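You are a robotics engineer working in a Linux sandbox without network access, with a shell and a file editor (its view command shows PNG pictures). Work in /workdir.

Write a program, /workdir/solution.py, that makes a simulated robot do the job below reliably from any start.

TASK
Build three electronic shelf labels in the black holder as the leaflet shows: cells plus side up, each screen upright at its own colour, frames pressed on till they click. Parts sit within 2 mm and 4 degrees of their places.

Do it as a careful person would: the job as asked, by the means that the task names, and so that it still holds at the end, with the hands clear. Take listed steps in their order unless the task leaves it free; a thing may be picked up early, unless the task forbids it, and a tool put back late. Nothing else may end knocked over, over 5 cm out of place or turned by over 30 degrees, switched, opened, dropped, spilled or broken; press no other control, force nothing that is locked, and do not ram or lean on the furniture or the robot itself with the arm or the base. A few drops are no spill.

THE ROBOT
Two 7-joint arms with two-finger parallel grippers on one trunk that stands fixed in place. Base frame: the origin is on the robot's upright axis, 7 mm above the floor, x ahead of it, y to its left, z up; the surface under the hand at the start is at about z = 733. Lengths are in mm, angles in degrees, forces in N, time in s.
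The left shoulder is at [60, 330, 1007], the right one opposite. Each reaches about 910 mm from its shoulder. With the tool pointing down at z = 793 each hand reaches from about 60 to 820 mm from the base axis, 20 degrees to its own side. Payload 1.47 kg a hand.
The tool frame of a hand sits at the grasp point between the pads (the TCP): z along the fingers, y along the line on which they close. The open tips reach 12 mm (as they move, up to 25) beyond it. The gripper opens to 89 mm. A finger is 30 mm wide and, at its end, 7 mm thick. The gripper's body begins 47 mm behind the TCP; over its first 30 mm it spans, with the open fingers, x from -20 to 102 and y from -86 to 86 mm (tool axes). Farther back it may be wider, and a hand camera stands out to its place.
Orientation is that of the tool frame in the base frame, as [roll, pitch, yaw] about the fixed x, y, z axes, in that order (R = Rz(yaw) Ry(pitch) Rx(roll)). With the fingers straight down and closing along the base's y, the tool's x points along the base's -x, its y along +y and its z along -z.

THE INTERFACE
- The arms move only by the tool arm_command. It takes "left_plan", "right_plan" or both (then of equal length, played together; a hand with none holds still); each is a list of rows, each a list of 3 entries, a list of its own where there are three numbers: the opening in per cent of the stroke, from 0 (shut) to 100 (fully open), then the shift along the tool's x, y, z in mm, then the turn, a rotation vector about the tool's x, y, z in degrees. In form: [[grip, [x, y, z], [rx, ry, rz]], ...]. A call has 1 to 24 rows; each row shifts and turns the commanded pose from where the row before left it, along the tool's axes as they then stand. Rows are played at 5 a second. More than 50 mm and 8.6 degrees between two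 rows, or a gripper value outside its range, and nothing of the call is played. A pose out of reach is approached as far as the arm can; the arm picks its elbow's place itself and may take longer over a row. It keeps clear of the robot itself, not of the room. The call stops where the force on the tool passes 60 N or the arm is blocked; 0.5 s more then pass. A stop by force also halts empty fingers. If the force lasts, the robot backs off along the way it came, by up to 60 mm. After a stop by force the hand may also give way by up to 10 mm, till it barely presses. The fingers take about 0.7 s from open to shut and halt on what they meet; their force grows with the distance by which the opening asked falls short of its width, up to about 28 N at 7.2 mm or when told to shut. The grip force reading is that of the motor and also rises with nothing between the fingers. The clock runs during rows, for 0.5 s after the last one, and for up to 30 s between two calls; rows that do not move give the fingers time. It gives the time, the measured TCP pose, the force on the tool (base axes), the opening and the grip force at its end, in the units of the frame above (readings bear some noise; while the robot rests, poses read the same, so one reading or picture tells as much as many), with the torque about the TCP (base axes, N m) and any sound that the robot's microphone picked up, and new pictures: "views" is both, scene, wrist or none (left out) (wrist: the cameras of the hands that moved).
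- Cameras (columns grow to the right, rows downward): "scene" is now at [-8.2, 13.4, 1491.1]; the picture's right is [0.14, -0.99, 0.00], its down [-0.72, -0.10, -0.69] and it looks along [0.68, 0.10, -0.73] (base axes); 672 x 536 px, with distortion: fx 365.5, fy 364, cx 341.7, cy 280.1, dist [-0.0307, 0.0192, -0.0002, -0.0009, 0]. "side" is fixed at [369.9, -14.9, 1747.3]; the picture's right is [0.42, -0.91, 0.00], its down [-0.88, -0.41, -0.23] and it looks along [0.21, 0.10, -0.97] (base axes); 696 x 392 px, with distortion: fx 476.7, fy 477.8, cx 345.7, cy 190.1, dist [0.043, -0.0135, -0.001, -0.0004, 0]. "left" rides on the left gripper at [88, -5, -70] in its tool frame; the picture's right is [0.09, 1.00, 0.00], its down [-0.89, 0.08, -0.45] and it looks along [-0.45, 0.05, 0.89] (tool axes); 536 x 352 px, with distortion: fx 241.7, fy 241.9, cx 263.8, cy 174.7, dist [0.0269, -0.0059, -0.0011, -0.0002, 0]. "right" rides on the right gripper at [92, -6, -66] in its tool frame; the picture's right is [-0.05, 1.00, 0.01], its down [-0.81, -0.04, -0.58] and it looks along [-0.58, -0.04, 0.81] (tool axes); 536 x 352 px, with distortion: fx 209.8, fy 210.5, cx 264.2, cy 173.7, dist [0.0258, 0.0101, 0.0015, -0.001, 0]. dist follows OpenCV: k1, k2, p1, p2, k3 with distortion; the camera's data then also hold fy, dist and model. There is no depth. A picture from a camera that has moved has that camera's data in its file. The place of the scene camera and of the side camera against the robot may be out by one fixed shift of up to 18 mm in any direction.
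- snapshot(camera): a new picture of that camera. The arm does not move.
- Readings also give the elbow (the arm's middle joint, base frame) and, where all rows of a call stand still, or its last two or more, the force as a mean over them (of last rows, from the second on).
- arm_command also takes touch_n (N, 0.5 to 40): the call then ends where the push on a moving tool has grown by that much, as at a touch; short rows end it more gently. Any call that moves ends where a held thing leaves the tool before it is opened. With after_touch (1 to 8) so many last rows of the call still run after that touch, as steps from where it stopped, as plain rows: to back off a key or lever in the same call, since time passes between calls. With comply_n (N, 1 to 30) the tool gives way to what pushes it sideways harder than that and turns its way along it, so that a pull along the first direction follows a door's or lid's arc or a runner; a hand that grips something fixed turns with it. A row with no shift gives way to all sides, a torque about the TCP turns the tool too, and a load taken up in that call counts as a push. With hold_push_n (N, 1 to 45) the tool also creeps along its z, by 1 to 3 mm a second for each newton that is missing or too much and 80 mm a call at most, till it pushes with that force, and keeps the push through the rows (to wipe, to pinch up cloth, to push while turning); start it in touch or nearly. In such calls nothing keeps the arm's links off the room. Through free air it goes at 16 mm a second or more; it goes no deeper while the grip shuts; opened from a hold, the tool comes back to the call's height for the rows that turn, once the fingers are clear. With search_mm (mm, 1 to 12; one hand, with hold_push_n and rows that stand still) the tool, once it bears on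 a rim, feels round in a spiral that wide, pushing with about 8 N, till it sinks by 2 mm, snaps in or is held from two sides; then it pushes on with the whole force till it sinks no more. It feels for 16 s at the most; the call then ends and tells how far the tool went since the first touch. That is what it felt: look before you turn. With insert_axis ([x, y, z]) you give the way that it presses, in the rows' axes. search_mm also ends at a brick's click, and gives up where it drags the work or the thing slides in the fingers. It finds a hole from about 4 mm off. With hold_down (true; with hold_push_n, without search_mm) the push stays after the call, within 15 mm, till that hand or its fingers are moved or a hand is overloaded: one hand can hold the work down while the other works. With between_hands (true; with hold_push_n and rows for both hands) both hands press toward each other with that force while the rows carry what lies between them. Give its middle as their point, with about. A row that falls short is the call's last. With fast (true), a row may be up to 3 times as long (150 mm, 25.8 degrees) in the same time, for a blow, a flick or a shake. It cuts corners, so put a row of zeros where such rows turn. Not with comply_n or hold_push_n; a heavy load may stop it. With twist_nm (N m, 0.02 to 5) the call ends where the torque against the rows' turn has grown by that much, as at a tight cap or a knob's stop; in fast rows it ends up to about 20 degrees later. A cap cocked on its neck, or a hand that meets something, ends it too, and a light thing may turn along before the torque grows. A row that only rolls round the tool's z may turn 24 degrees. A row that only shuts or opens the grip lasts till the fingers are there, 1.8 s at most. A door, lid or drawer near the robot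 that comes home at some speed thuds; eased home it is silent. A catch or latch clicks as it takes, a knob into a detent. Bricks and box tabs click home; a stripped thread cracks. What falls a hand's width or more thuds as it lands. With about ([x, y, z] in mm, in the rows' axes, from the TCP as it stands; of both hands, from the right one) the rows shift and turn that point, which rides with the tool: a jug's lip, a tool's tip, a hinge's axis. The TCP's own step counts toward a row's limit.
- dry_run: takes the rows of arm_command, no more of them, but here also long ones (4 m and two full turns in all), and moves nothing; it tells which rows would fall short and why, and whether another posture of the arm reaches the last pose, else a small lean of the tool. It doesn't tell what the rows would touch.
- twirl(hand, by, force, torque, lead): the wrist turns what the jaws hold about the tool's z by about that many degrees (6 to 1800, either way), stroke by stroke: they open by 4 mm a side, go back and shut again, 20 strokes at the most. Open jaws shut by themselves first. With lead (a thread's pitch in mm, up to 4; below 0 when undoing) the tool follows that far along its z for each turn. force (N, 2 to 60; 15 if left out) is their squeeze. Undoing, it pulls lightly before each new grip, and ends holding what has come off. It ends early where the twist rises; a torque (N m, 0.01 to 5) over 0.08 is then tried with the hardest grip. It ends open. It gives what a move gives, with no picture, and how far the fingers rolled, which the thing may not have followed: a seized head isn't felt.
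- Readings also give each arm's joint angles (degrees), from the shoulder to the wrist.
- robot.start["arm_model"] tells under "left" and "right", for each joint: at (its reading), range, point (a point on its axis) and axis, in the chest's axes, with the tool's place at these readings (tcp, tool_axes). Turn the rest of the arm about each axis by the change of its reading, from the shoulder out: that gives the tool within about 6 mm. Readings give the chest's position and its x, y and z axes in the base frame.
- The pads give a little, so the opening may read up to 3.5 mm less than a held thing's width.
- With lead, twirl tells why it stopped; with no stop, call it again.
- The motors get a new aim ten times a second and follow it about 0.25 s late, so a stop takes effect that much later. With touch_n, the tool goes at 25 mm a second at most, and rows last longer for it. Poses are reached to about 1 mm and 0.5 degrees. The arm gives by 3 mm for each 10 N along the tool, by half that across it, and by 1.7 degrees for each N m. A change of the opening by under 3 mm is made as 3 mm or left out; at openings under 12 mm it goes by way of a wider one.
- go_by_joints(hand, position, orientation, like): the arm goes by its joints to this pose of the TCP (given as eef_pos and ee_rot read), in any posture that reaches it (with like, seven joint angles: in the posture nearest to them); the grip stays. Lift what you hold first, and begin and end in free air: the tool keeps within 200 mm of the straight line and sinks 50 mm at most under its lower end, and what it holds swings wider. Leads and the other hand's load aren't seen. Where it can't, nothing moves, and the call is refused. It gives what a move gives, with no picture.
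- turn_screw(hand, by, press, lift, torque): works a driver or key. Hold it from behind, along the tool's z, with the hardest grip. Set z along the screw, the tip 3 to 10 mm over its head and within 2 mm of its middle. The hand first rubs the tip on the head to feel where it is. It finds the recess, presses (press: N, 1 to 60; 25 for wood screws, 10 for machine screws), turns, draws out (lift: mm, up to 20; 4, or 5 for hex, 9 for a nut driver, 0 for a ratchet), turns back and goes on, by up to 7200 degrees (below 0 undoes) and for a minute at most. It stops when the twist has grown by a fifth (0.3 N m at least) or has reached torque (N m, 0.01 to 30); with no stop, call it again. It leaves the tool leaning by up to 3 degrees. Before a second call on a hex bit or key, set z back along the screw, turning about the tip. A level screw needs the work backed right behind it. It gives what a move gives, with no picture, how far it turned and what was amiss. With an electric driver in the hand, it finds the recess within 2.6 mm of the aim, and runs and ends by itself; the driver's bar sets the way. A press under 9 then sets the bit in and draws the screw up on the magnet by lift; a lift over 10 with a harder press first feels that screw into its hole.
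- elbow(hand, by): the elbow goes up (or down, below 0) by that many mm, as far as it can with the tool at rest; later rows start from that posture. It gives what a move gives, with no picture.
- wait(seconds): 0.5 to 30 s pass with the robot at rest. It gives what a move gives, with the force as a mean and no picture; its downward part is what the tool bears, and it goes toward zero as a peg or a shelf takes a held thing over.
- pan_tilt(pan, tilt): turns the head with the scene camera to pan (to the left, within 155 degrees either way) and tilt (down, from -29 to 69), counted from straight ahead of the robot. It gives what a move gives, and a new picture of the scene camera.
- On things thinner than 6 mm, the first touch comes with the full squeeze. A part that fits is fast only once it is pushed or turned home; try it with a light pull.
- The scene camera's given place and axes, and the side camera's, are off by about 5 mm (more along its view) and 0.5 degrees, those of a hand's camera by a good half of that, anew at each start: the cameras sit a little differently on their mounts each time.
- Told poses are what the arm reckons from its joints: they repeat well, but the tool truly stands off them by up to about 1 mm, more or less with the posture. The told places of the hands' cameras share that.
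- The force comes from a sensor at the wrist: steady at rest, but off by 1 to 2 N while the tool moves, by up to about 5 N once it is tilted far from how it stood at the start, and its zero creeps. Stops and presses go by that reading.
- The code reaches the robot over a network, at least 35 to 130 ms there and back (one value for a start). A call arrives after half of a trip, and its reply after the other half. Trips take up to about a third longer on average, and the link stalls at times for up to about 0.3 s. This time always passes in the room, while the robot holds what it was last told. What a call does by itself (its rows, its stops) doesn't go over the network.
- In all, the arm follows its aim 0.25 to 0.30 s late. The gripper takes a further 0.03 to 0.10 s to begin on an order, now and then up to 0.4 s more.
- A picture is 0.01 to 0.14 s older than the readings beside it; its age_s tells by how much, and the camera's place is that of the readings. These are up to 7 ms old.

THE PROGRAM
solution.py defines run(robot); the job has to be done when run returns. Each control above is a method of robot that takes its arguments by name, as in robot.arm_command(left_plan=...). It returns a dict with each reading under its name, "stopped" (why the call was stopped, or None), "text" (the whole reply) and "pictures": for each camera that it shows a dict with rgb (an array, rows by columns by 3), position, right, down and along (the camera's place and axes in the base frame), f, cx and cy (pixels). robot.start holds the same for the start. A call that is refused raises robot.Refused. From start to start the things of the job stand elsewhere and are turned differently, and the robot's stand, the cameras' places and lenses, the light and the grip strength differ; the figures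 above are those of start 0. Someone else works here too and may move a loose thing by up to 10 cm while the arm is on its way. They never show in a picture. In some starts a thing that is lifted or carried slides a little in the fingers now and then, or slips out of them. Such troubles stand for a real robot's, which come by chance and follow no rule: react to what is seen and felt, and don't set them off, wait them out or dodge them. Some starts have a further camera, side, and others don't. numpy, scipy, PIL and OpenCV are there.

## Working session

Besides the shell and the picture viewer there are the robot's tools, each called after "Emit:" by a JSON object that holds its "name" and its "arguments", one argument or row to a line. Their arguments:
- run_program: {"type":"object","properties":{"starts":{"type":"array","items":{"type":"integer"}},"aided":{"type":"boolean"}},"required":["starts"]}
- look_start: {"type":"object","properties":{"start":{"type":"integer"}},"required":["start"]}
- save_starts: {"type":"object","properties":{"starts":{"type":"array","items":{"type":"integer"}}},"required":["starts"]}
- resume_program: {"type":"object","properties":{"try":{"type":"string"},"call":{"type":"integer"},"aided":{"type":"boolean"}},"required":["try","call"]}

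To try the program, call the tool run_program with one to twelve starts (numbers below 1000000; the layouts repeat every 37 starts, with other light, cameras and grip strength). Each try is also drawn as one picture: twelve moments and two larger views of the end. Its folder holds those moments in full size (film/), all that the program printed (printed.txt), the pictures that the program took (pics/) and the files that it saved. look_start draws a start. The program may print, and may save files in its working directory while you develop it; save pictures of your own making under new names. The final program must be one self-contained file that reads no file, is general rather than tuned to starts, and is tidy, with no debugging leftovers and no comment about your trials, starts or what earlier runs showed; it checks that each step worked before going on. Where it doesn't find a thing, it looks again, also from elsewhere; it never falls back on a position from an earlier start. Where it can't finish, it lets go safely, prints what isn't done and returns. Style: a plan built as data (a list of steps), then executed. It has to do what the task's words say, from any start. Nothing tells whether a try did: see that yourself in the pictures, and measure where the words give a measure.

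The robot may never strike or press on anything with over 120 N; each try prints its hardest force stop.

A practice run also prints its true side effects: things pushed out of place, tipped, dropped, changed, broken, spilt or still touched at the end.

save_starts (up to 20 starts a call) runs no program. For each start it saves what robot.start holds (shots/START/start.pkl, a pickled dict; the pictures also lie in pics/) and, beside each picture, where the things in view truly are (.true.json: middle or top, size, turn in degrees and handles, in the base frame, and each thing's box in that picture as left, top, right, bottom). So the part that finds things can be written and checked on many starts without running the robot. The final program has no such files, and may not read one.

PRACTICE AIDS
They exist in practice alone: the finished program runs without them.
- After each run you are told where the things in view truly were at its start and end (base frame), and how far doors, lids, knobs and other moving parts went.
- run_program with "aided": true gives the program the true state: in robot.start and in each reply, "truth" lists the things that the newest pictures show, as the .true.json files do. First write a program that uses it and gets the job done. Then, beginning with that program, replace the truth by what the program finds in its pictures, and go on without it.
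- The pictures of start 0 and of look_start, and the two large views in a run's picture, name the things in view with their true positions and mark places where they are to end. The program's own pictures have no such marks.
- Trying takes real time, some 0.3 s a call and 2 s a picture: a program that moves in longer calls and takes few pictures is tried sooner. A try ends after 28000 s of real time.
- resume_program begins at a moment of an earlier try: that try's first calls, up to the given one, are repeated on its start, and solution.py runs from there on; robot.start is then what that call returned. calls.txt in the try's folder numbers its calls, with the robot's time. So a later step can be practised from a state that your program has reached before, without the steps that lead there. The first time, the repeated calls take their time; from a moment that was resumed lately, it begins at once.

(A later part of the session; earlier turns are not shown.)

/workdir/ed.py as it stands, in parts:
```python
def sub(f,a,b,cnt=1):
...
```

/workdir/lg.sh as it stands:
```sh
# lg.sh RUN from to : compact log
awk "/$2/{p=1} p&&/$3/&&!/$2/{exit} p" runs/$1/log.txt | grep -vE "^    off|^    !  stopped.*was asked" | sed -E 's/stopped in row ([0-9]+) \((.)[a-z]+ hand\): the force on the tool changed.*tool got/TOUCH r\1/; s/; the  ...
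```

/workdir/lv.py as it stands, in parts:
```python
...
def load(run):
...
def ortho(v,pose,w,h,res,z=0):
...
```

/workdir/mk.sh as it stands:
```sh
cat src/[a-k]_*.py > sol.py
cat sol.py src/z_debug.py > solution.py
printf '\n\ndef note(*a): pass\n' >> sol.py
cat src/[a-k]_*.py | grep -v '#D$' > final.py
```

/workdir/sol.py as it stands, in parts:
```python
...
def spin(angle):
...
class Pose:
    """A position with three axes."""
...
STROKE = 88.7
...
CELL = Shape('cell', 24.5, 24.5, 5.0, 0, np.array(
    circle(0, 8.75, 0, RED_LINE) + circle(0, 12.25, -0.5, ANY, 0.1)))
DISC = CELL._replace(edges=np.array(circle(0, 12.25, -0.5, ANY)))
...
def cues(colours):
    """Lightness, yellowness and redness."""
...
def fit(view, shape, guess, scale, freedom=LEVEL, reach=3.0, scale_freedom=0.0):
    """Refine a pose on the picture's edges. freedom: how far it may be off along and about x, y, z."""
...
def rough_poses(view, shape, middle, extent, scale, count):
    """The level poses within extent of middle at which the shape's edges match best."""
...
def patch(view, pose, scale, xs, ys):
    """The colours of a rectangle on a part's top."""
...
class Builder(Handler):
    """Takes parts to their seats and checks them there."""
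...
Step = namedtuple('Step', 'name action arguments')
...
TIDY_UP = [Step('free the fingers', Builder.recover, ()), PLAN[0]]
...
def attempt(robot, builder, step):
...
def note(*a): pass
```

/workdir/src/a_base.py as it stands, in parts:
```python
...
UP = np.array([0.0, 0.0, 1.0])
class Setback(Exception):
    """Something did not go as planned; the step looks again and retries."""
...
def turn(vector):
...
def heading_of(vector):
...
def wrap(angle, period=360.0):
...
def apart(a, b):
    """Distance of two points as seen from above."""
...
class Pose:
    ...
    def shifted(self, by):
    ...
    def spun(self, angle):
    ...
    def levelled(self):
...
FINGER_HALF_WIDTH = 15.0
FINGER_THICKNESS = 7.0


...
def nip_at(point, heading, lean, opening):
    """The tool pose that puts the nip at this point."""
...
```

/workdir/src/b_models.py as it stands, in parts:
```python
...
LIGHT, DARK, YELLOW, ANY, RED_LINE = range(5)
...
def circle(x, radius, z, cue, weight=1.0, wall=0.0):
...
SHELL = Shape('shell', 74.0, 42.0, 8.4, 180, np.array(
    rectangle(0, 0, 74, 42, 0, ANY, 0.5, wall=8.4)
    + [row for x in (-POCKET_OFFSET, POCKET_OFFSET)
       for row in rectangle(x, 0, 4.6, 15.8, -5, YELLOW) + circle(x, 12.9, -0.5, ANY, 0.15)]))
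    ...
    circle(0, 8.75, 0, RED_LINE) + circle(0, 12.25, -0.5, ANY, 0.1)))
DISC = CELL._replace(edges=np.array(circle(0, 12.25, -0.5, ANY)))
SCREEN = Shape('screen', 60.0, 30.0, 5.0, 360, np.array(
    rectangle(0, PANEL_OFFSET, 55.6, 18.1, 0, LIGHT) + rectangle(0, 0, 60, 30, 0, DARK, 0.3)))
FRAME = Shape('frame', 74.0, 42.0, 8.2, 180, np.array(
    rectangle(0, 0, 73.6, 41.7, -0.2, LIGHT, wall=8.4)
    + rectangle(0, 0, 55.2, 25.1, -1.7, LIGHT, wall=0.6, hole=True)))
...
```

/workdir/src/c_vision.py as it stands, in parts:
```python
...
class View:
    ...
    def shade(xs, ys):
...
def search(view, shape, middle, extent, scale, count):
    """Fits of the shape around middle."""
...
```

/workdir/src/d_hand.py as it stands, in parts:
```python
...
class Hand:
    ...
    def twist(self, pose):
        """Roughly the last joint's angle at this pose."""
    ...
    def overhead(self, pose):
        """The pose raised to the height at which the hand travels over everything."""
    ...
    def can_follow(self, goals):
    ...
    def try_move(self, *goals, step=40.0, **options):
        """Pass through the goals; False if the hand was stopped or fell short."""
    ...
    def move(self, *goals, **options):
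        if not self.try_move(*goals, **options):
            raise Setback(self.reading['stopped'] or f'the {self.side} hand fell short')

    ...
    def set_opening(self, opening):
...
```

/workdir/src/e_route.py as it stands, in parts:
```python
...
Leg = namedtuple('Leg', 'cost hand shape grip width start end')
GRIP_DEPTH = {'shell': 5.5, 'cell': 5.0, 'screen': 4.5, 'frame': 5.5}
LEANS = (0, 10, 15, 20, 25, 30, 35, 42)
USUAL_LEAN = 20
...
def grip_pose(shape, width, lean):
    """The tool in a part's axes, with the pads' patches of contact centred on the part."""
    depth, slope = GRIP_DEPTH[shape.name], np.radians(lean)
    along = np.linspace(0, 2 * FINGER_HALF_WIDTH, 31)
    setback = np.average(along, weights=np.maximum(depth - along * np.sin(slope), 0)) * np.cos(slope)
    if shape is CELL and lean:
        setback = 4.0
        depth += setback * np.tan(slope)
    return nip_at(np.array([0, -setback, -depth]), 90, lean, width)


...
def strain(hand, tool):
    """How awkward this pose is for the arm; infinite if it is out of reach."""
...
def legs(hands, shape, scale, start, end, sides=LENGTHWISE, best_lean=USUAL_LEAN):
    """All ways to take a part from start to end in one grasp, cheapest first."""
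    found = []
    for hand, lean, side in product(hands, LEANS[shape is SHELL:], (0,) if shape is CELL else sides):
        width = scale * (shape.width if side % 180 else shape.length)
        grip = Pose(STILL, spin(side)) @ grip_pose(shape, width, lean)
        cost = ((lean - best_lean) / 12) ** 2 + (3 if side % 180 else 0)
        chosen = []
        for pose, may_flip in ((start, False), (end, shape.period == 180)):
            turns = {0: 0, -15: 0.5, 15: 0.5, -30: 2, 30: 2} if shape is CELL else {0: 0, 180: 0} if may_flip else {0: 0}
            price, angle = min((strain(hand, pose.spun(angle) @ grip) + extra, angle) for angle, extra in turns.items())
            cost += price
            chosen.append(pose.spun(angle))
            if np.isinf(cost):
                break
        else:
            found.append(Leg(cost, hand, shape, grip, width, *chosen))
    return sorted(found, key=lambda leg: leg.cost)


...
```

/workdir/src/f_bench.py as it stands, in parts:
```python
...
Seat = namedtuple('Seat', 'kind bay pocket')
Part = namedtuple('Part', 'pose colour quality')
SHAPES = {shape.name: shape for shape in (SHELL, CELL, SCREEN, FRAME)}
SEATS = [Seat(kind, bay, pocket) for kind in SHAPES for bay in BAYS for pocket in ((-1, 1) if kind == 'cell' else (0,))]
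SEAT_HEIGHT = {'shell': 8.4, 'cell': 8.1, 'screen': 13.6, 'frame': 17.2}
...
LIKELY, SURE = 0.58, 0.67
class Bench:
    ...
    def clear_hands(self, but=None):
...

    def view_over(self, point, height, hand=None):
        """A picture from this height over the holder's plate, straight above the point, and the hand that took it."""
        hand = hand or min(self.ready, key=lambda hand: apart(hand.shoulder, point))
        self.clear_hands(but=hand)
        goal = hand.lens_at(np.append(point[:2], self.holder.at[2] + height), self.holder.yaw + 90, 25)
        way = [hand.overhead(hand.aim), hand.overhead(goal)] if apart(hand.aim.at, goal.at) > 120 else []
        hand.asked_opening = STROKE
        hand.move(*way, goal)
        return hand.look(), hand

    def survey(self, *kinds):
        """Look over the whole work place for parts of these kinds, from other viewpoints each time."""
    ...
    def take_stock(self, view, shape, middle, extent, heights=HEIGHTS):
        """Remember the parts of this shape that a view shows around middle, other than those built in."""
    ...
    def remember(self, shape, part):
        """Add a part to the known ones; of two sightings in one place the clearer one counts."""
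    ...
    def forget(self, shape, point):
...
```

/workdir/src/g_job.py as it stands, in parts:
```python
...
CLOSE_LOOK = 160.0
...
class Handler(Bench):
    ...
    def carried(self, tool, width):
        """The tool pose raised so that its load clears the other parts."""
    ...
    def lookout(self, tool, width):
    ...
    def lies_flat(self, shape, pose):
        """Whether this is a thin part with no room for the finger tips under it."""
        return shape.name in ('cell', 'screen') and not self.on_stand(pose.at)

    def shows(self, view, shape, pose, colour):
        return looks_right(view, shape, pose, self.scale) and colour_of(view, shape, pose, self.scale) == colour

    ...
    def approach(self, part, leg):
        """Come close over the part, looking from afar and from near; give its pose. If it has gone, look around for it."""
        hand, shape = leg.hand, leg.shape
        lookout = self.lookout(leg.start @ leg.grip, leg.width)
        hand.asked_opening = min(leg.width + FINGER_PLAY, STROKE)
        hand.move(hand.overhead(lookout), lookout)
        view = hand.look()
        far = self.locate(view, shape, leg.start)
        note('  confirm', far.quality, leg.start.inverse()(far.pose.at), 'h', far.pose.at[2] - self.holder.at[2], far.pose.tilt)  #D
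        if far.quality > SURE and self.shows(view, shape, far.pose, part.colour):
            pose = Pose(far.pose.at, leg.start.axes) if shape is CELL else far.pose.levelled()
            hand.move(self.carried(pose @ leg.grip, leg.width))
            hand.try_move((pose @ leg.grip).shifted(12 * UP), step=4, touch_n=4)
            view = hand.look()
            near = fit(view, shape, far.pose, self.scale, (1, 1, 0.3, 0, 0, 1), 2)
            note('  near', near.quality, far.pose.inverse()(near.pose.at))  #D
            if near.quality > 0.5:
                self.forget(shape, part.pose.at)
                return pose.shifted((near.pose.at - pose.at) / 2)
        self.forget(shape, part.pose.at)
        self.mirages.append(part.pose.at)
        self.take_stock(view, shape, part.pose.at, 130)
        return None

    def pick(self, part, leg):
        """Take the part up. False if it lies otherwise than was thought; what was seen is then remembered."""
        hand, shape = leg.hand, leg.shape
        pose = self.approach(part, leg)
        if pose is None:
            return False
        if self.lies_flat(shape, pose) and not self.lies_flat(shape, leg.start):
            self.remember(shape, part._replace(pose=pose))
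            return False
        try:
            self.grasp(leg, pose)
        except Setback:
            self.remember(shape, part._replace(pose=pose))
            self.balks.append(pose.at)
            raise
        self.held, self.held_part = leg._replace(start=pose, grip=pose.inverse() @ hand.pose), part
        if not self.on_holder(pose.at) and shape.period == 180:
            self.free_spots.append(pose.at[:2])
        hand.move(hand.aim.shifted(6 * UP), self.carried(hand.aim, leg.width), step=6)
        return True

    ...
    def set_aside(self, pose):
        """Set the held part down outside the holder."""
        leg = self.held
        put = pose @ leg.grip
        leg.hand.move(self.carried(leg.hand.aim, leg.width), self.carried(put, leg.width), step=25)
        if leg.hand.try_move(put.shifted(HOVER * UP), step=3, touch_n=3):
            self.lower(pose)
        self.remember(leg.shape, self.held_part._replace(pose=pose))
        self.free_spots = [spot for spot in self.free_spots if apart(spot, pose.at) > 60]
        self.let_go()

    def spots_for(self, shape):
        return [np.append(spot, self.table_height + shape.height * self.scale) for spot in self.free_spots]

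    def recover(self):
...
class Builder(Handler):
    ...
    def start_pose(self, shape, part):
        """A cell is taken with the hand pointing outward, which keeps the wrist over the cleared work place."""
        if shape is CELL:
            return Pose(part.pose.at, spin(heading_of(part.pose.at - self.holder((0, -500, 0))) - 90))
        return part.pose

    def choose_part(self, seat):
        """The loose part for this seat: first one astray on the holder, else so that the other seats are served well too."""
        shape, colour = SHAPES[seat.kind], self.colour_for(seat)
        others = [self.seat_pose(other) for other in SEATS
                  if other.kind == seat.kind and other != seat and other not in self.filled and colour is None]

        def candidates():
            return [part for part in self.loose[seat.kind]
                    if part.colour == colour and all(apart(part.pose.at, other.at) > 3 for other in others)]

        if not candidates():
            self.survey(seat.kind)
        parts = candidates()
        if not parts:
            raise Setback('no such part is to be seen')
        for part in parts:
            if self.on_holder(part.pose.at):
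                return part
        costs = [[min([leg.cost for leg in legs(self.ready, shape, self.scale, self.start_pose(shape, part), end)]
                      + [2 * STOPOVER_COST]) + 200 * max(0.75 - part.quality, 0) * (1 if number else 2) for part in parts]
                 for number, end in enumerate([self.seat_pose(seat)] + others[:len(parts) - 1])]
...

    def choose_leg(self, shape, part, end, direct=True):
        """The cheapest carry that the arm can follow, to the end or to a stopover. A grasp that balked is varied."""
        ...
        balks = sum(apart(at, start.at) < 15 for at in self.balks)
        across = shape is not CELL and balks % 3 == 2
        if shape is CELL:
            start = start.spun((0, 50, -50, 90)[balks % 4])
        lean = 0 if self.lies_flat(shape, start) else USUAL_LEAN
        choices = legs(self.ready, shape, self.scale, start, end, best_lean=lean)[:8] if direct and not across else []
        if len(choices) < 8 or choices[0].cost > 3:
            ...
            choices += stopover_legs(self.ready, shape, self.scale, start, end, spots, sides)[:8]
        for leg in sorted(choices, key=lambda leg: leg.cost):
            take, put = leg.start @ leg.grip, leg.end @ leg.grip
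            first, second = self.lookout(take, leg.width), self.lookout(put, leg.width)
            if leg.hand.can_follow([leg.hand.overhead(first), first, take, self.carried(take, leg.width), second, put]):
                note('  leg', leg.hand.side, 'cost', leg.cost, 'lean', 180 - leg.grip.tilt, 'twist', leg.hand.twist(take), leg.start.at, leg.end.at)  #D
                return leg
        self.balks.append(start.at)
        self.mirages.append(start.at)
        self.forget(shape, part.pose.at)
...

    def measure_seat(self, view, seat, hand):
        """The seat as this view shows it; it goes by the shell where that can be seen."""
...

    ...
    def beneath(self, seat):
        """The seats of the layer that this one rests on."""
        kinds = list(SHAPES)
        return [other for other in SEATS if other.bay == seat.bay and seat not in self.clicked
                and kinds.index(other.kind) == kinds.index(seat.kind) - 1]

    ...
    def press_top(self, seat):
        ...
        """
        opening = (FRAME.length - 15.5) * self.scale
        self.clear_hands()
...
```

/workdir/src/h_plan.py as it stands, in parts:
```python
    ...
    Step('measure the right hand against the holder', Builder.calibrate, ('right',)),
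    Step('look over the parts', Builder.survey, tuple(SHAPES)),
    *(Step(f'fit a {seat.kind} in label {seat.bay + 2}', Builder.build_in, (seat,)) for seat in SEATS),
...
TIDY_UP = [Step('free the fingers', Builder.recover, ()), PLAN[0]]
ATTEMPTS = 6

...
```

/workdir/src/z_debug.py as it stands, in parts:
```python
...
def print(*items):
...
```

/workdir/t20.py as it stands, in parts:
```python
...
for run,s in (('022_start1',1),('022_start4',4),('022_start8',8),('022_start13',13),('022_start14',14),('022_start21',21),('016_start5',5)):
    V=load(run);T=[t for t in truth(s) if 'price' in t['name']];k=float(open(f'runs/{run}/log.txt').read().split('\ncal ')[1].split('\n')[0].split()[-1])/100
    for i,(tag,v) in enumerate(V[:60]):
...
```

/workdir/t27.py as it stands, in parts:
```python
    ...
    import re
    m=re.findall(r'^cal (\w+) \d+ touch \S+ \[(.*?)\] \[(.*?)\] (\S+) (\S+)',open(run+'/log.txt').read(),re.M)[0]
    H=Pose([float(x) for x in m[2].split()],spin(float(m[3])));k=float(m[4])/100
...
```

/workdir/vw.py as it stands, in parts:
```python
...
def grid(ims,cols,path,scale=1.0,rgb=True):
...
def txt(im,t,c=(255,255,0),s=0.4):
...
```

```bash
cd /workdir; cat vw.py; cat > t40.py <<'E'
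from lv import *
V=load('038_start54')
ims=[]
for i in (55,57,63,64):
    t,v=V[i]
    ims.append(txt(ortho(v,Pose((693,-256,754),spin(-90)),240,160,0.45),str(i)))
grid(ims,2,'v/a.png')
E
python t40.py
```

```text
import cv2,numpy as np,pickle
def grid(ims,cols,path,scale=1.0,rgb=True):
    ims=[i if i.ndim==3 else np.dstack([i]*3) for i in ims]
    ims=[np.clip(i,0,255).astype(np.uint8) for i in ims]
    if scale!=1: ims=[cv2.resize(i,None,fx=scale,fy=scale,interpolation=cv2.INTER_CUBIC if scale>1 else cv2.INTER_AREA) for i in ims]
    h=max(i.shape[0] for i in ims);w=max(i.shape[1] for i in ims)
    rows=(len(ims)+cols-1)//cols
    G=np.zeros((rows*h,cols*w,3),np.uint8)
    for k,i in enumerate(ims): G[k//cols*h:k//cols*h+i.shape[0],k%cols*w:k%cols*w+i.shape[1]]=i
    cv2.imwrite(path,G[...,::-1] if rgb else G)
def txt(im,t,c=(255,255,0),s=0.4):
    im=np.ascontiguousarray(np.clip(im,0,255).astype(np.uint8)).copy()
    if im.ndim==2: im=np.dstack([im]*3)
    cv2.putText(im,t,(2,11),0,s,c,1,cv2.LINE_AA); return im
```

View /workdir/v/a.png

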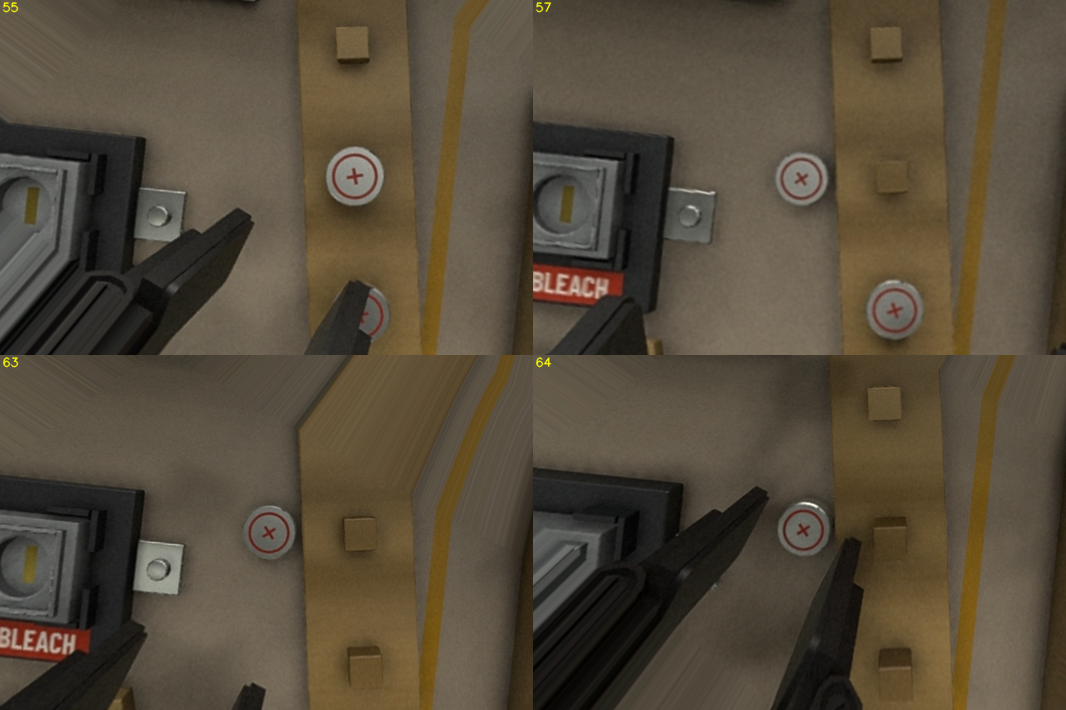

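```bash
cd /workdir; grep -n "left the tool" -B8 -A25 runs/022_start13/log.txt | cut -c1-170 | head -60; tail -5 runs/022_start13/printed.txt | cut -c1-600; awk '$0 ~ / 41[0-9]\.| 42[0-9]\.| 43[0-9]\./' runs/022_start13/calls.txt | cut -c1-100 | head -30
```

```text
174-fit a cell in label 3 402.20
175-  leg right cost 0.65 lean 25.00 twist -37.93 [ 756.65 -158.05  741.56] [760.72 -11.7  746.01]
176-    off [-0.01 -0.85 -1.86] [-0.17  0.29 -0.24] [11.9, 43.1, 9.6, 90.5, -42.7, 35.4, 75.1]
177-  [view 62] pick 407.10
178-  confirm 0.97 [-0.83 -0.69  5.51] h 9.80
179-  [view 63] pick 410.10
180-  confirm 0.98 [-0.11 -0.21  0.5 ] h 10.30
181-  grip 0.01 22.00 [ 0.9 -0.2  0.6]
182:    !  stopped in row 6 (right hand): the held thing left the tool; the commanded pose is now the measured one 417.00
183:>> fit a cell in label 3: stopped in row 6 (right hand): the held thing left the tool; the commanded pose is now the measured one
184-    off [ 0.87  0.91 -1.  ] [-0.2  0.1  0.1] [-26.1, -18.7, 5.6, 121.1, 1.6, 77.6, -21.3]
185-fit a cell in label 3 424.50
186-    off [-0.1   1.37 -1.67] [ 0.17  0.21 -0.29] [-3.9, 12.0, 14.2, 113.1, -15.8, 31.9, 24.1]
187-  [view 64] survey 430.70
188-    off [ 0.95 -2.12  0.03] [ 0.19 -0.09  0.21] [2.5, -22.2, 17.1, 148.3, -6.7, 30.0, 28.2]
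189-  [view 65] survey 433.30
190-  [view 66] survey 435.70
191-    off [-0.57  1.01 -1.7 ] [-0.4 -0.2 -0.2] [-9.1, -19.1, -9.4, 121.4, -2.6, 77.3, -17.7]
192-    off [-0.43 -1.16  1.64] [ 0.35  0.22 -0.1 ] [-17.7, -16.2, 43.5, 139.6, 3.5, 29.2, 21.1]
193-  [view 67] survey 446.10
194-    off [0.24 1.27 1.94] [-0.17 -0.21 -0.16] [-17.1, 25.6, 40.8, 99.4, -36.1, 40.5, 37.9]
195-  [view 68] survey 450.10
196-cell seen []
197-    off [ 0.26  1.98 -0.17] [0.18 0.01 0.21] [1.6, 20.0, -0.7, 101.7, -3.2, 33.4, 6.7]
198-  [view 69] survey 461.50
199-    off [-0.09 -0.81 -1.67] [ 0.19 -0.09  0.21] [4.7, -14.1, 1.0, 142.9, -8.6, 26.6, 16.0]
200-  [view 70] survey 464.10
201-  [view 71] survey 466.50
202-    off [-1.17 -0.45  0.84] [ 0.27  0.02 -0.04] [1.6, 5.8, 31.3, 120.2, -25.9, 35.2, 47.8]
203-  [view 72] survey 475.70
204-    off [-1.    2.68 -0.56] [-0.28  0.18  0.2 ] [7.2, 39.7, 24.5, 73.5, -32.0, 49.3, 36.7]
205-  [view 73] survey 478.30
206-    off [ 0.07 -0.99 -1.3 ] [ 0.2 -0.4  0.2] [-30.9, -19.2, 9.1, 121.5, 3.4, 77.2, -23.3]
207-cell seen []
208->> fit a cell in label 3: no such part is to be seen
fit a cell in label 3: no such part is to be seen
fit a cell in label 3: no such part is to be seen
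fit a cell in label 3: no such part is to be seen
fit a cell in label 3: no such part is to be seen
Not done: fit a cell in label 3; fit a screen in label 1; fit a screen in label 2; fit a screen in label 3; fi
314 410.1 s arm_command
315 410.2 s snapshot
316 412.2 s arm_command
317 413.6 s arm_command
318 415.1 s arm_command
319 417.0 s arm_command
320 418.4 s arm_command
321 419.3 s arm_command
322 424.5 s arm_command
323 425.9 s arm_command
324 429.1 s arm_command
325 430.7 s arm_command
326 430.7 s snapshot
327 432.5 s arm_command
328 433.3 s arm_command
329 433.3 s snapshot
330 434.9 s arm_command
331 435.7 s arm_command
332 435.8 s snapshot
333 439.0 s arm_command
```

```bash
cd /workdir; grep "^cal" runs/022_start13/log.txt; cat > t40.py <<'E'
from lv import *
V=load('022_start13')
ims=[]
for i in (68,73):
    t,v=V[i]
    ims.append(txt(ortho(v,Pose((740,-160,730),spin(-90)),320,260,0.6),str(i)))
    k=1.0
    for h in (724,730):
      for pose in rough_poses(v,DISC,np.array([740,-160,h]),200,k,8):
        d=fit(v,DISC,pose,k,(2,2,1,0,0,0),2); r=fit(v,CELL,pose,k,(2,2,1,0,0,0),2)
        if d.quality>.5: print(i,h,d.pose.at,round(d.quality,2),round(r.quality,2),np.array(cues(patch(v,d.pose,k,(-7,7),(-7,7)).mean((0,1)))))
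grid(ims,2,'v/a.png')
E
python t40.py
```

```text
cal left 6 touch 0.16 [-1.48  3.01 -2.25  0.29 -0.44  0.11] [754.75  95.07 737.44] -86.69 97.19
cal right 6 touch -0.76 [ 1.63  3.07  2.08  0.27 -0.1   0.18] [754.55  93.88 737.09] -86.76 97.05
68 724 [706.69 -60.18 723.97] 0.94 0.09 [124.23  -0.08  -0.04]
68 724 [760.53  26.53 724.31] 0.85 0.93 [107.35   0.02   0.06]
68 730 [707.05 -61.44 729.8 ] 0.91 0.08 [124.22  -0.08  -0.04]
68 730 [759.96  23.55 729.99] 0.78 0.92 [107.36   0.02   0.06]
68 730 [762.69 -59.46 730.09] 0.53 0.08 [84.75 -0.08 -0.04]
73 724 [756.9   20.85 723.86] 0.99 0.93 [114.19   0.01   0.05]
73 724 [705.25 -62.61 724.15] 0.78 0.07 [108.2   -0.08  -0.04]
73 724 [761.77 -60.44 723.98] 0.54 0.1 [83.3  -0.09 -0.04]
73 730 [757.31  19.22 729.72] 0.89 0.93 [113.79   0.01   0.05]
73 730 [706.55 -62.58 730.03] 0.79 0.07 [108.21  -0.08  -0.04]
```

View /workdir/v/a.png

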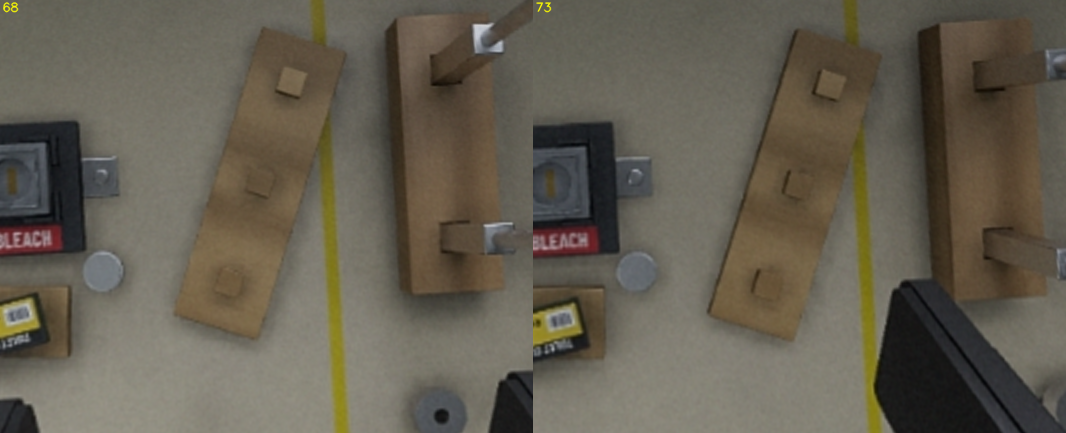

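```bash
cd /workdir; cat ed.py; cat > e5.py <<'E'
from ed import *
sub('src/a_base.py','FINGER_THICKNESS = 7.0\n','')
sub('src/b_models.py',"DISC = CELL._replace(edges=np.array(circle(0, 12.25, -0.5, ANY)))","DISC = CELL._replace(name='disc', edges=np.array(circle(0, 12.25, -0.5, ANY)))  # a cell's plain minus side")
sub('src/c_vision.py','''    if shape is CELL:
        _, yellow, red = cues(shade((-7, 7), (-7, 7)))
        return abs(yellow) < 0.33 and abs(red) < 0.25
''','''    if not shape.period:
        light, yellow, red = cues(patch(view, pose, scale, (-7, 7), (-7, 7)))
        plain = light.std() < 0.07 * light.mean() and red.std() < 0.035
        return abs(yellow.mean()) < 0.33 and abs(red.mean()) < 0.27 and (plain or shape is CELL)
''')
sub('src/e_route.py',"'cell': 5.0, 'screen'","'cell': 5.0, 'disc': 5.0, 'screen'")
sub('src/e_route.py',"    if shape is CELL and lean:","    if lean and not shape.period:")
sub('src/e_route.py',"(0,) if shape is CELL else sides):","sides if shape.period else (0,)):")
sub('src/e_route.py',"turns = {0: 0, -15: 0.5, 15: 0.5, -30: 2, 30: 2} if shape is CELL else {0: 0, 180: 0} if may_flip else {0: 0}",
 "turns = {0: 0, 180: 0} if may_flip else {0: 0} if shape.period else {0: 0, -15: 0.5, 15: 0.5, -30: 2, 30: 2}")
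open('src/e_route.py','a').write('''

def upending_legs(hands, scale, spots):
    """Ways to grasp a cell at a spot with the hand leaning far, and to stand it on its rim there; cheapest first."""
    width = DISC.width * scale
    grip = nip_at(np.array([0, 3, -DISC.height]), 90, 68, width)
    found = []
    for hand, spot, yaw in product(hands, spots, range(0, 360, 20)):
        start = Pose(spot, spin(yaw))
        end = start @ Pose(width / 2 * UP, turn((-93, 0, 0)))
        found.append(Leg(strain(hand, start @ grip) + strain(hand, end @ grip), hand, DISC, grip, width, start, end))
    return sorted((leg for leg in found if np.isfinite(leg.cost)), key=lambda leg: leg.cost)
''')
sub('src/f_bench.py',"SHAPES = {shape.name: shape for shape in (SHELL, CELL, SCREEN, FRAME)}\nSEATS = [Seat(kind, bay, pocket) for kind in SHAPES ","LAYERS = ('shell', 'cell', 'screen', 'frame')\nSHAPES = {shape.name: shape for shape in (SHELL, CELL, DISC, SCREEN, FRAME)}\nSEATS = [Seat(kind, bay, pocket) for kind in LAYERS ")
sub('src/h_plan.py',"tuple(SHAPES)","LAYERS")
sub('src/h_plan.py',"ATTEMPTS = 6","ATTEMPTS = 12")
sub('src/g_job.py','''        kinds = list(SHAPES)
        return [other for other in SEATS if other.bay == seat.bay and seat not in self.clicked
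                and kinds.index(other.kind) == kinds.index(seat.kind) - 1]''','''        return [other for other in SEATS if other.bay == seat.bay and seat not in self.clicked
                and LAYERS.index(other.kind) == LAYERS.index(seat.kind) - 1]''')
sub('src/g_job.py',"return shape.name in ('cell', 'screen') and not","return shape.height < 6 and not")
sub('src/g_job.py',"pose = Pose(far.pose.at, leg.start.axes) if shape is CELL else far.pose.levelled()","pose = far.pose.levelled() if shape.period else Pose(far.pose.at, leg.start.axes)")
sub('src/g_job.py','''        if self.lies_flat(shape, pose) and not self.lies_flat(shape, leg.start):
            self.remember(shape, part._replace(pose=pose))
            return False
''','')
sub('src/g_job.py','''        self.free_spots = [spot for spot in self.free_spots if apart(spot, pose.at) > 60]
''','')
sub('src/g_job.py','''        return [np.append(spot, self.table_height + shape.height * self.scale) for spot in self.free_spots]
''','''        """The places on the table that parts have left free, at the height of this part's top."""
        taken = [part.pose.at for parts in self.loose.values() for part in parts if part.quality > SURE]
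        return [np.append(spot, self.table_height + shape.height * self.scale) for spot in self.free_spots
                if all(apart(spot, at) > 45 for at in taken)]
''')
sub('src/g_job.py',"self.remember(leg.shape, self.held_part._replace(pose=pose))","self.remember(leg.shape, self.held_part._replace(pose=pose, quality=1.0))")
sub('src/g_job.py','''        if shape is CELL:
            return Pose(part.pose.at, spin(heading_of(part.pose.at - self.holder((0, -500, 0))) - 90))
        return part.pose
''','''        if shape.period:
            return part.pose
        return Pose(part.pose.at, spin(heading_of(part.pose.at - self.holder((0, -500, 0))) - 90))
''')
sub('src/g_job.py','''        if not candidates():
            self.survey(seat.kind)
        parts''','''        if not candidates() and shape is CELL:
            self.seek_cell()
        elif not candidates():
            self.survey(seat.kind)
        parts''')
sub('src/g_job.py','''        across = shape is not CELL and balks % 3 == 2
        if shape is CELL:
            start = start.spun((0, 50, -50, 90)[balks % 4])
        lean = 0 if self.lies_flat(shape, start) else USUAL_LEAN
''','''        across = shape.period and balks % 3 == 2
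        if not shape.period:
            start = start.spun(wrap(68 * balks, 180))
        lean = USUAL_LEAN + 6 * (balks > 0)
''')
sub('src/g_job.py','''        for leg in sorted(choices, key=lambda leg: leg.cost):
            take, put = leg.start @ leg.grip, leg.end @ leg.grip
            first, second = self.lookout(take, leg.width), self.lookout(put, leg.width)
            if leg.hand.can_follow([leg.hand.overhead(first), first, take, self.carried(take, leg.width), second, put]):
                note('  leg', leg.hand.side, 'cost', leg.cost, 'lean', 180 - leg.grip.tilt, 'twist', leg.hand.twist(take), leg.start.at, leg.end.at)  #D
                return leg
''','''        for leg in filter(self.feasible, sorted(choices, key=lambda leg: leg.cost)):
            return leg
''')
sub('src/g_job.py','''    def shows(self, view''','''    def feasible(self, leg):
        take, put = leg.start @ leg.grip, leg.end @ leg.grip
        first, second = self.lookout(take, leg.width), self.lookout(put, leg.width)
        note('  leg', leg.hand.side, 'cost', leg.cost, 'lean', 180 - leg.grip.tilt, 'twist', leg.hand.twist(take), leg.start.at, leg.end.at)  #D
        return leg.hand.can_follow([leg.hand.overhead(first), first, take, self.carried(take, leg.width), second, put])

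    def shows(self, view''')
sub('src/g_job.py','''    def measure_seat(self''','''    def seek_cell(self):
        """Look for a missing cell. One that lies minus side up is taken to a free spot and turned over."""
        if not self.loose['disc']:
            self.survey('cell', 'disc')
        if self.loose['cell'] or not self.loose['disc']:
            return
        part = self.loose['disc'][0]
        self.clear_hands()
        upending = next(filter(self.feasible, upending_legs(self.ready, self.scale, self.spots_for(DISC))), None)
        if upending is None:
            raise Setback('there is no room to turn the cell over')
        leg = self.choose_leg(DISC, part, upending.start)
        if self.pick(part, leg):
            self.set_aside(leg.end)
            self.clear_hands()
            if apart(leg.end.at, upending.start.at) < 1 and self.pick(part._replace(pose=leg.end), upending):
                self.topple(upending)

    def topple(self, leg):
        """Stand the held cell on its rim and push it over with the shut fingers."""
        hand, ahead = leg.hand, leg.start.axes[:, 1]
        self.set_aside(leg.end)
        self.forget(DISC, leg.end.at)
        push = (leg.end @ leg.grip).shifted(15 * UP)
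        hand.move(hand.aim.shifted(-50 * ahead))
        hand.set_opening(0)
        hand.move(push.shifted(-50 * ahead), push, step=3, touch_n=4)
        hand.move(push.shifted(40 * UP))
        view, _ = self.view_over(leg.end.at, CLOSE_LOOK + 50, hand)
        for shape in (CELL, DISC):
            self.take_stock(view, shape, leg.end.at, 150)

    def measure_seat(self''')
sub('src/g_job.py',"(FRAME.length - 15.5)","(FRAME.length - 17)")
sub('src/d_hand.py','''        if not self.try_move(*goals, **options):
            raise''','''        if not self.try_move(*goals, **options) and (self.reading['stopped'] or not self.try_move(goals[-1], **options)):
            raise''')
E
python e5.py; sh mk.sh
cat > t41.py <<'E'
# DISC candidates in all survey views of a batch + the flipped cell
from lv import *
import sys,re
from multiprocessing import Pool
def job(run):
    V=load(run);L=open(f'runs/{run}/log.txt').read()
    m=re.search(r'^cal (\w+) \d+ touch \S+ \[(.*?)\] \[(.*?)\] (\S+) (\S+)',L,re.M);z=float(m[3].split()[2]);k=float(m[5])/100
    out=[]
    for i,(t,v) in enumerate(V):
        if t not in('survey','view_over') or (v.camera.at[2]-z<250 and i%5): continue
        for h in (-3,4.5,12,19):
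            for pose in rough_poses(v,DISC,np.append(v.camera.at[:2],z+h),290,k,14):
                d=fit(v,DISC,pose,k,(5,5,1,0,0,5))
                if d.quality>.58 and d.support>.45:
                    l,y,r=cues(patch(v,d.pose,k,(-7,7),(-7,7)));ring=fit(v,CELL,d.pose,k,(2,2,1,0,0,0),2).quality
                    out.append((run,i,h,d.pose.at,d.quality,ring,l.std()/l.mean(),r.std(),y.mean(),r.mean(),v.camera.at[2]-z,ortho(v,Pose(d.pose.at,spin(-90)),50,50,0.6)))
    return out
runs=[r[5:] for r in glob.glob('runs/038_*')]+['022_start13']
with Pool(8) as p: R=sum(p.map(job,runs),[])
pickle.dump(R,open('discs.pkl','wb'));print(len(R))
E
nproc; time OMP_NUM_THREADS=1 python t41.py
```

```text
def sub(f,a,b,cnt=1):
    f='src/'+f;s=open(f).read(); assert a in s,(f,a); open(f,'w').write(s.replace(a,b,cnt))
def between(f,a,b,new):
    f='src/'+f;s=open(f).read(); i=s.index(a); j=s.index(b,i) if b else len(s); open(f,'w').write(s[:i]+new+s[j:])
2
1487Traceback (most recent call last):
  File "/workdir/e5.py", line 2, in <module>
    sub('src/a_base.py','FINGER_THICKNESS = 7.0\n','')
    ~~~^^^^^^^^^^^^^^^^^^^^^^^^^^^^^^^^^^^^^^^^^^^^^^^
  File "/workdir/ed.py", line 2, in sub
    f='src/'+f;s=open(f).read(); assert a in s,(f,a); open(f,'w').write(s.replace(a,b,cnt))
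                 ~~~~^^^
FileNotFoundError: [Errno 2] No such file or directory: 'src/src/a_base.py'

real	1m30.307s
user	2m16.383s
sys	0m9.277s
```

```bash
cd /workdir; sed -i "s/^sub('src\//sub('/" e5.py; python e5.py; sh mk.sh; cat > t42.py <<'E'
from lv import *
R=pickle.load(open('discs.pkl','rb'))
cells=[r for r in R if r[5]>.4];oth=[r for r in R if r[5]<=.4]
print(len(cells),len(oth))
for n,S in(('cells',cells),('flip',[r for r in oth if r[0]=='022_start13' and apart(r[3],(706,-61))<12])):
    print(n,len(S));print(np.percentile([r[4:10] for r in S],[0,1,50,99,100],axis=0).round(3).tolist())
oth=[r for r in oth if not(r[0]=='022_start13' and apart(r[3],(706,-61))<12)]
oth.sort(key=lambda r:-r[4]);U=[]
for r in oth:
    if not any(u[0]==r[0] and apart(u[3],r[3])<25 for u in U): U.append(r)
print(len(U))
grid([txt(r[-1],'%d %d %d'%(r[4]*100,r[6]*100,r[7]*100),(255,0,255)) for r in U[:48]],12,'v/a.png')
E
python t42.py
```

```text
789 698
cells 789
[[0.583, 0.401, 0.031, 0.024, -0.564, -0.34], [0.587, 0.414, 0.033, 0.034, -0.477, -0.277], [0.872, 0.859, 0.089, 0.068, 0.027, 0.053], [0.994, 0.962, 0.248, 0.208, 0.199, 0.131], [0.997, 0.988, 0.369, 0.25, 0.574, 0.511]]
flip 41
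[[0.581, 0.053, 0.01, 0.002, -0.09, -0.046], [0.583, 0.054, 0.011, 0.002, -0.089, -0.046], [0.765, 0.072, 0.019, 0.007, -0.084, -0.042], [0.926, 0.085, 0.027, 0.01, 0.076, 0.022], [0.94, 0.087, 0.027, 0.01, 0.076, 0.022]]
114
```

View /workdir/v/a.png

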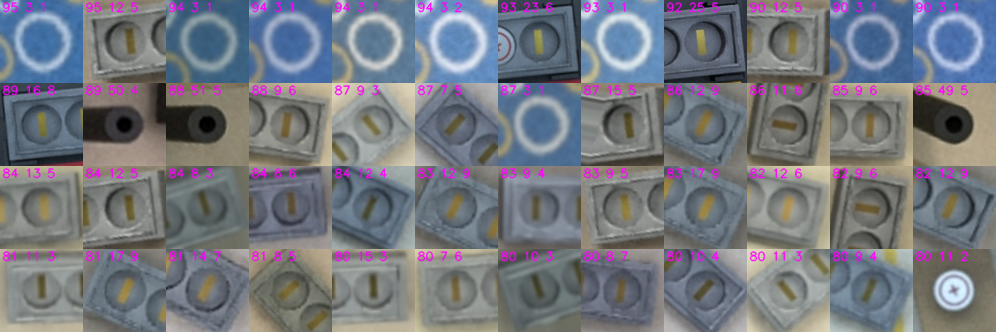

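```bash
cd /workdir; cat >> t42.py <<'E'
for a,b in((.07,.035),(.05,.025),(.045,.02)):
    P=[r for r in oth+cells if r[6]<a and r[7]<b and abs(r[8])<.33 and abs(r[9])<.27]
    print(a,b,len(P),[(r[0][-2:],r[3][:2].round().tolist(),round(r[4],2),round(r[5],2)) for r in P[:12]])
E
python t42.py | tail -3 | cut -c1-900; cat exp/x33.py
```

```text
0.07 0.035 6 [('68', [493.0, 257.0], np.float64(0.75), np.float64(0.09)), ('68', [488.0, 257.0], np.float64(0.72), np.float64(0.09)), ('49', [541.0, 91.0], np.float64(0.64), np.float64(0.08)), ('28', [589.0, 162.0], np.float64(0.79), np.float64(0.49)), ('28', [646.0, 172.0], np.float64(0.94), np.float64(0.49)), ('28', [591.0, 162.0], np.float64(0.97), np.float64(0.43))]
0.05 0.025 0 []
0.045 0.02 0 []
def tr(hand,near,names=('frame','screen','shell','cell'),r=25):
    T=hand.robot.snapshot(camera=hand.side).get('truth') or []
    note('     T',[(t['name'].split()[-1],t['centre'],t.get('tilt')) for t in T if 'centre' in t and apart(t['centre'],near)<r and any(n in t['name'] for n in names)])
def state(hand,start,tag):
    note('  ',tag,hand.pose(nip(hand.opening))-start,hand.force,hand.opening,hand.reading[hand.side+'_finger_force'])
def goto(b,hand,bay,lean,swing,opening,x=0,y=0):
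    seat=b.seat_pose(Seat('frame',bay,0),hand.holder);ahead=b.holder.yaw+90+swing
    g=nip_at(seat((x,y,0))-(15*toward(ahead) if lean<3 else 0),ahead,lean,opening)
    hand.asked_opening=opening
    hand.move(g.shifted(20*UP),g.shifted(8*UP));hand.settle(g.shifted(8*UP),.4)
    note('TOP',hand.side,bay,lean,swing,opening,x,y,hand.feel_down(g.shifted(-3*UP),2)-3,hand.opening)
    return seat
def hp(hand,F,seat=None,rows=8):
    start=hand.pose;n0=start(nip(hand.opening));h0=len(hand.sounds)
    arm=start.at-hand.shoulder;d=np.cross(np.cross(UP,arm),arm)@start.axes;d/=np.linalg.norm(d)
    for f in F:
        ok=hand._play([hand._row()]*rows,hold_push_n=f,insert_axis=d.tolist())
        state(hand,n0,'hp %d'%f)
        if seat and ok: tr(hand,seat.at,('frame',))
        if not ok or is_click(hand.sounds[h0:]): break
    for _ in range(8):
        if hand.force[2]>4: hand._play([hand._row((-0.45*hand.force[2]*d).tolist())])
    hand.aim=hand.pose
    hand.try_move(hand.aim.shifted(2*UP))
    if hand.opening>5: hand.set_opening(hand.opening+25)
    hand.try_move(start.shifted(15*UP))
def arc(hand,F,step=12):
    start=hand.pose;n0=start(nip(hand.opening));h0=len(hand.sounds)
    arm=start.at-hand.shoulder;axis=np.cross(UP,arm)/1000
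    for f in F:
        goal=Pose(start.at+np.cross(axis,arm)*f/500*(1.08,1.08,1)-2*UP,turn(axis*f/9.5)@start.axes)
        ok=hand._play(hand._rows([goal],step))
        if ok: hand.aim=goal
        state(hand,n0,'arc %d %s'%(f,turn_vector(hand.pose.axes@start.axes.T)[:2].round(1)))
        if not ok or is_click(hand.sounds[h0:]): break
    if ok: hand.try_move(start,step=15)
    hand.try_move(start.shifted(2*UP))
    if hand.opening>5: hand.set_opening(hand.opening+25)
    hand.try_move(start.shifted(15*UP))
def tp(b,hand,bay,lean,overlap,f,step):
    s=goto(b,hand,bay,lean,0,73.6*b.scale-2*overlap)
    start=hand.pose;n0=start.at;h0=len(hand.sounds)
    goal=hand._loaded(start,f)
    ok=hand._play(hand._rows([goal],step))
    if ok: hand.aim=goal
    note('   peak',overlap,step,hand.pose.at-n0,hand.force,hand.opening)
    if ok: hand.try_move(start,step=12)
    hand.try_move(Pose(np.append(hand.pose.at[:2],start.at[2]+1),start.axes))
    hand.set_opening(hand.opening+16)
    hand.try_move(start.shifted(15*UP))
    tr(hand,s.at,('frame',))
def experiment(b):
    for hand,bay,lean in((b.hands[1],1,62),(b.hands[0],0,50),(b.hands[0],-1,62)):
        hand.move(hand.overhead(nip_at(b.seat_pose(Seat('frame',bay,0)).at,b.holder.yaw+90,lean,50)))
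        for overlap,step in((5,12),(5,40),(3.5,12),(6.5,12)):
            tp(b,hand,bay,lean,overlap,44,step)
        b.clear_hands()
```

```bash
cd /workdir; python - <<'E'
from ed import *
sub('c_vision.py',"light.std() < 0.07 * light.mean() and red.std() < 0.035","light.std() < 0.05 * light.mean() and red.std() < 0.025")
E
cat > exp/f1.py <<'E'
def experiment(b):
    robot=b.hands[0].robot
    b.filled={s for s in SEATS if s.kind in('shell','cell')}-{Seat('cell',1,1)}
    b.free_spots=[np.array(s) for s in SPOTS]; b.surveys=1
    step=Step('cell',Builder.build_in,(Seat('cell',1,1),))
    for h in b.hands: h.asked_opening=STROKE
    b.clear_hands()
    for _ in range(8):
        done=attempt(robot,b,step)
        for c in TIDY_UP: attempt(robot,b,c)
        if done: print('OK');break
E
grep "^shell seen" runs/022_start13/log.txt runs/038_start54/log.txt | cut -c1-250
```

```text
runs/022_start13/log.txt:shell seen [(552.0, 85.0, '', 0.93), (589.0, -110.0, '', 0.9), (548.0, 202.0, '', 0.8)]
runs/038_start54/log.txt:shell seen [(453.0, 5.0, '', 0.92), (476.0, 101.0, '', 0.85), (479.0, 201.0, '', 0.81)]
```

```bash
cd /workdir; (echo "SPOTS=[(552,85),(589,-110),(548,202)]"; cat exp/f1.py) > exp/f1a.py; python mkexp.py 022_start13 exp/f1a.py
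```

```text
(no output)
```

Emit:
{"name": "resume_program", "arguments": {
  "try": "022_start13",
  "call": 322
}}

```text
start 13: the program ran to its end; ended at 653 s after 132 calls; force stops 0; side effects: none; picture: runs/039_start13/film.png
truly, at the start (base frame, mm): label back shell middle [589.0, -109.0, 736.0], turned -10.0 degrees; coin cell middle [613.0, 314.0, 747.0], turned 86.0 degrees; coin cell middle [703.0, -136.0, 747.0], turned -96.0 degrees; white price screen middle [679.0, 99.0, 748.0], turned -90.0 degrees; label back shell middle [549.0, 202.0, 736.0], turned -92.0 degrees; coin cell middle [678.0, 308.0, 747.0], turned -84.0 degrees; coin cell middle [757.0, -156.0, 747.0], turned 76.0 degrees; yellow price screen middle [676.0, -3.0, 748.0], turned 105.0 degrees; label back shell middle [553.0, 85.0, 736.0], turned -99.0 degrees; coin cell middle [737.0, 300.0, 747.0], turned 90.0 degrees; coin cell middle [819.0, -177.0, 747.0], turned 72.0 degrees; red price screen middle [684.0, 210.0, 748.0], turned 113.0 degrees; label front frame middle [516.0, -66.0, 734.0], turned -99.0 degrees; label front frame middle [542.0, -177.0, 734.0], turned 7.0 degrees; label front frame middle [501.0, 289.0, 734.0], turned -81.0 degrees; cell board middle [675.0, 307.0, 737.0], turned -94.0 degrees
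truly, at the end (base frame, mm): label back shell middle [760.0, 3.0, 744.0], turned -87.0 degrees; coin cell middle [751.0, 172.0, 745.0], turned 54.0 degrees; coin cell middle [757.0, 81.0, 745.0], turned -68.0 degrees; white price screen middle [677.0, 100.0, 748.0], turned -91.0 degrees; label back shell middle [750.0, 187.0, 744.0], turned -87.0 degrees; coin cell middle [756.0, 108.0, 745.0], turned -112.0 degrees; coin cell middle [761.0, -11.0, 744.0], turned -59.0 degrees; yellow price screen middle [674.0, -3.0, 748.0], turned 104.0 degrees; label back shell middle [756.0, 94.0, 744.0], turned -87.0 degrees; coin cell middle [750.0, 201.0, 745.0], turned 66.0 degrees; coin cell middle [759.0, 16.0, 745.0], turned 100.0 degrees; red price screen middle [683.0, 210.0, 748.0], turned 112.0 degrees; label front frame middle [516.0, -66.0, 734.0], turned -99.0 degrees; label front frame middle [542.0, -177.0, 734.0], turned 7.0 degrees; label front frame middle [501.0, 289.0, 734.0], turned -81.0 degrees; green header board middle [548.0, -384.0, 769.0], turned -86.0 degrees
cell: the fingers met something beside the part
cell: the fingers met something beside the part
cell: the fingers met something beside the part
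OK
```

```bash
cd /workdir; sh lg.sh 039_start13 "" "ZZZ" 130 | grep -v "view " ; python - <<'E'
from lv import *
V=load('039_start13');print([(i,t) for i,(t,v) in enumerate(V)][10:])
grid([txt(V[i][1].rgb,str(i)+V[i][0]) for i in (12,13,14,15)],2,'v/a.png')
E
```

```text
cell seen []
disc seen [(708.0, -62.0, '', 0.89)]
 leg left cost 0.01 lean 68.00 twist 4.84 [548. 202. 734.35] [548. 202. 746.25]
 leg left cost 0.19 lean 25.00 twist 15.38 [707.79 -62.43 734.31] [548. 202. 734.35]
 confirm 0.91 [-0.94 -0.14 -0.84] h -3.79 0.00
 near 0.82 [0.02 -0.09 0.11]
>> cell: the fingers met something beside the part
 leg left cost 0.01 lean 68.00 twist 4.84 [548. 202. 734.35] [548. 202. 746.25]
 leg right cost 0.43 lean 25.00 twist 29.81 [707.87 -61.49 733.53] [548. 202. 734.35]
 confirm 0.83 [0.82 -1.06 -0.62] h -4.35 0.00
 near 0.68 [0.06 -0.23 0.03]
>> cell: the fingers met something beside the part
 leg left cost 0.01 lean 68.00 twist 4.84 [548. 202. 734.35] [548. 202. 746.25]
 leg left cost 0.16 lean 25.00 twist -28.70 [707.82 -62.93 732.93] [548. 202. 734.35]
 confirm 0.91 [-0.89 -1.1 0.33] h -4.01 0.00
 near 0.77 [0.05 -0.2 0.06]
>> cell: the fingers met something beside the part
 leg left cost 0.01 lean 68.00 twist 4.84 [548. 202. 734.35] [548. 202. 746.25]
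 leg left cost 0.27 lean 30.00 twist 39.59 [707.97 -61.46 733.28] [548. 202. 734.35]
 confirm 0.83 [0.05 0.03 0.24] h -3.74 0.00
 near 0.79 [0.09 -0.03 0.08]
 grip -0.79 [0. -0.1 1.1] depth 3.80
 down [0.4 0.17 -0.59] [-0.4 0.1 0.1]
 confirm 0.95 [-0.52 -0.12 1.16] h -1.76 0.00
 near 0.97 [0.14 0.4 -0.2 ]
 grip 0.01 [0.1 -0.2 0.4] depth 5.67
 down [0.29 -0.19 -2.01] [0. -0.1 -0.1]
 leg right cost 0.53 lean 25.00 twist -22.65 [548.58 201.13 733.79] [760.73 -11.7 745.13]
 confirm 0.95 [1.42 -0.49 -0.65] h -4.12 0.00
 near 0.93 [-0.06 -0.12 -0. ]
 grip 0.01 [0.9 -0.3 1.8] depth 3.93
 in hand 0.97 [0.87 -0.06 -0.19] [0. 0. 0.]
 holder 0.99 [0.44 -0.12 -0.25] shell 0.76 [-0.58 0.37 -0.15] 0.05
 in hand 0.97 [0.1 0.13 0.16] [0. 0. 0.]
 SEATED cell 0.98 [-0.81 0.38 0.13] [0. 0. -0.]
 press 15 [-0.2 0. -0.2] [1.3 -1.1 18.4] 0.00 [-43.2, 28.9, 52.0]
 TAMP cell right 30.00 [0.05 0.15]
>> OK
[(10, 'approach'), (11, 'approach'), (12, 'approach'), (13, 'approach'), (14, 'approach'), (15, 'view_over'), (16, 'approach'), (17, 'approach'), (18, 'place'), (19, 'hover'), (20, 'view_over')]
```

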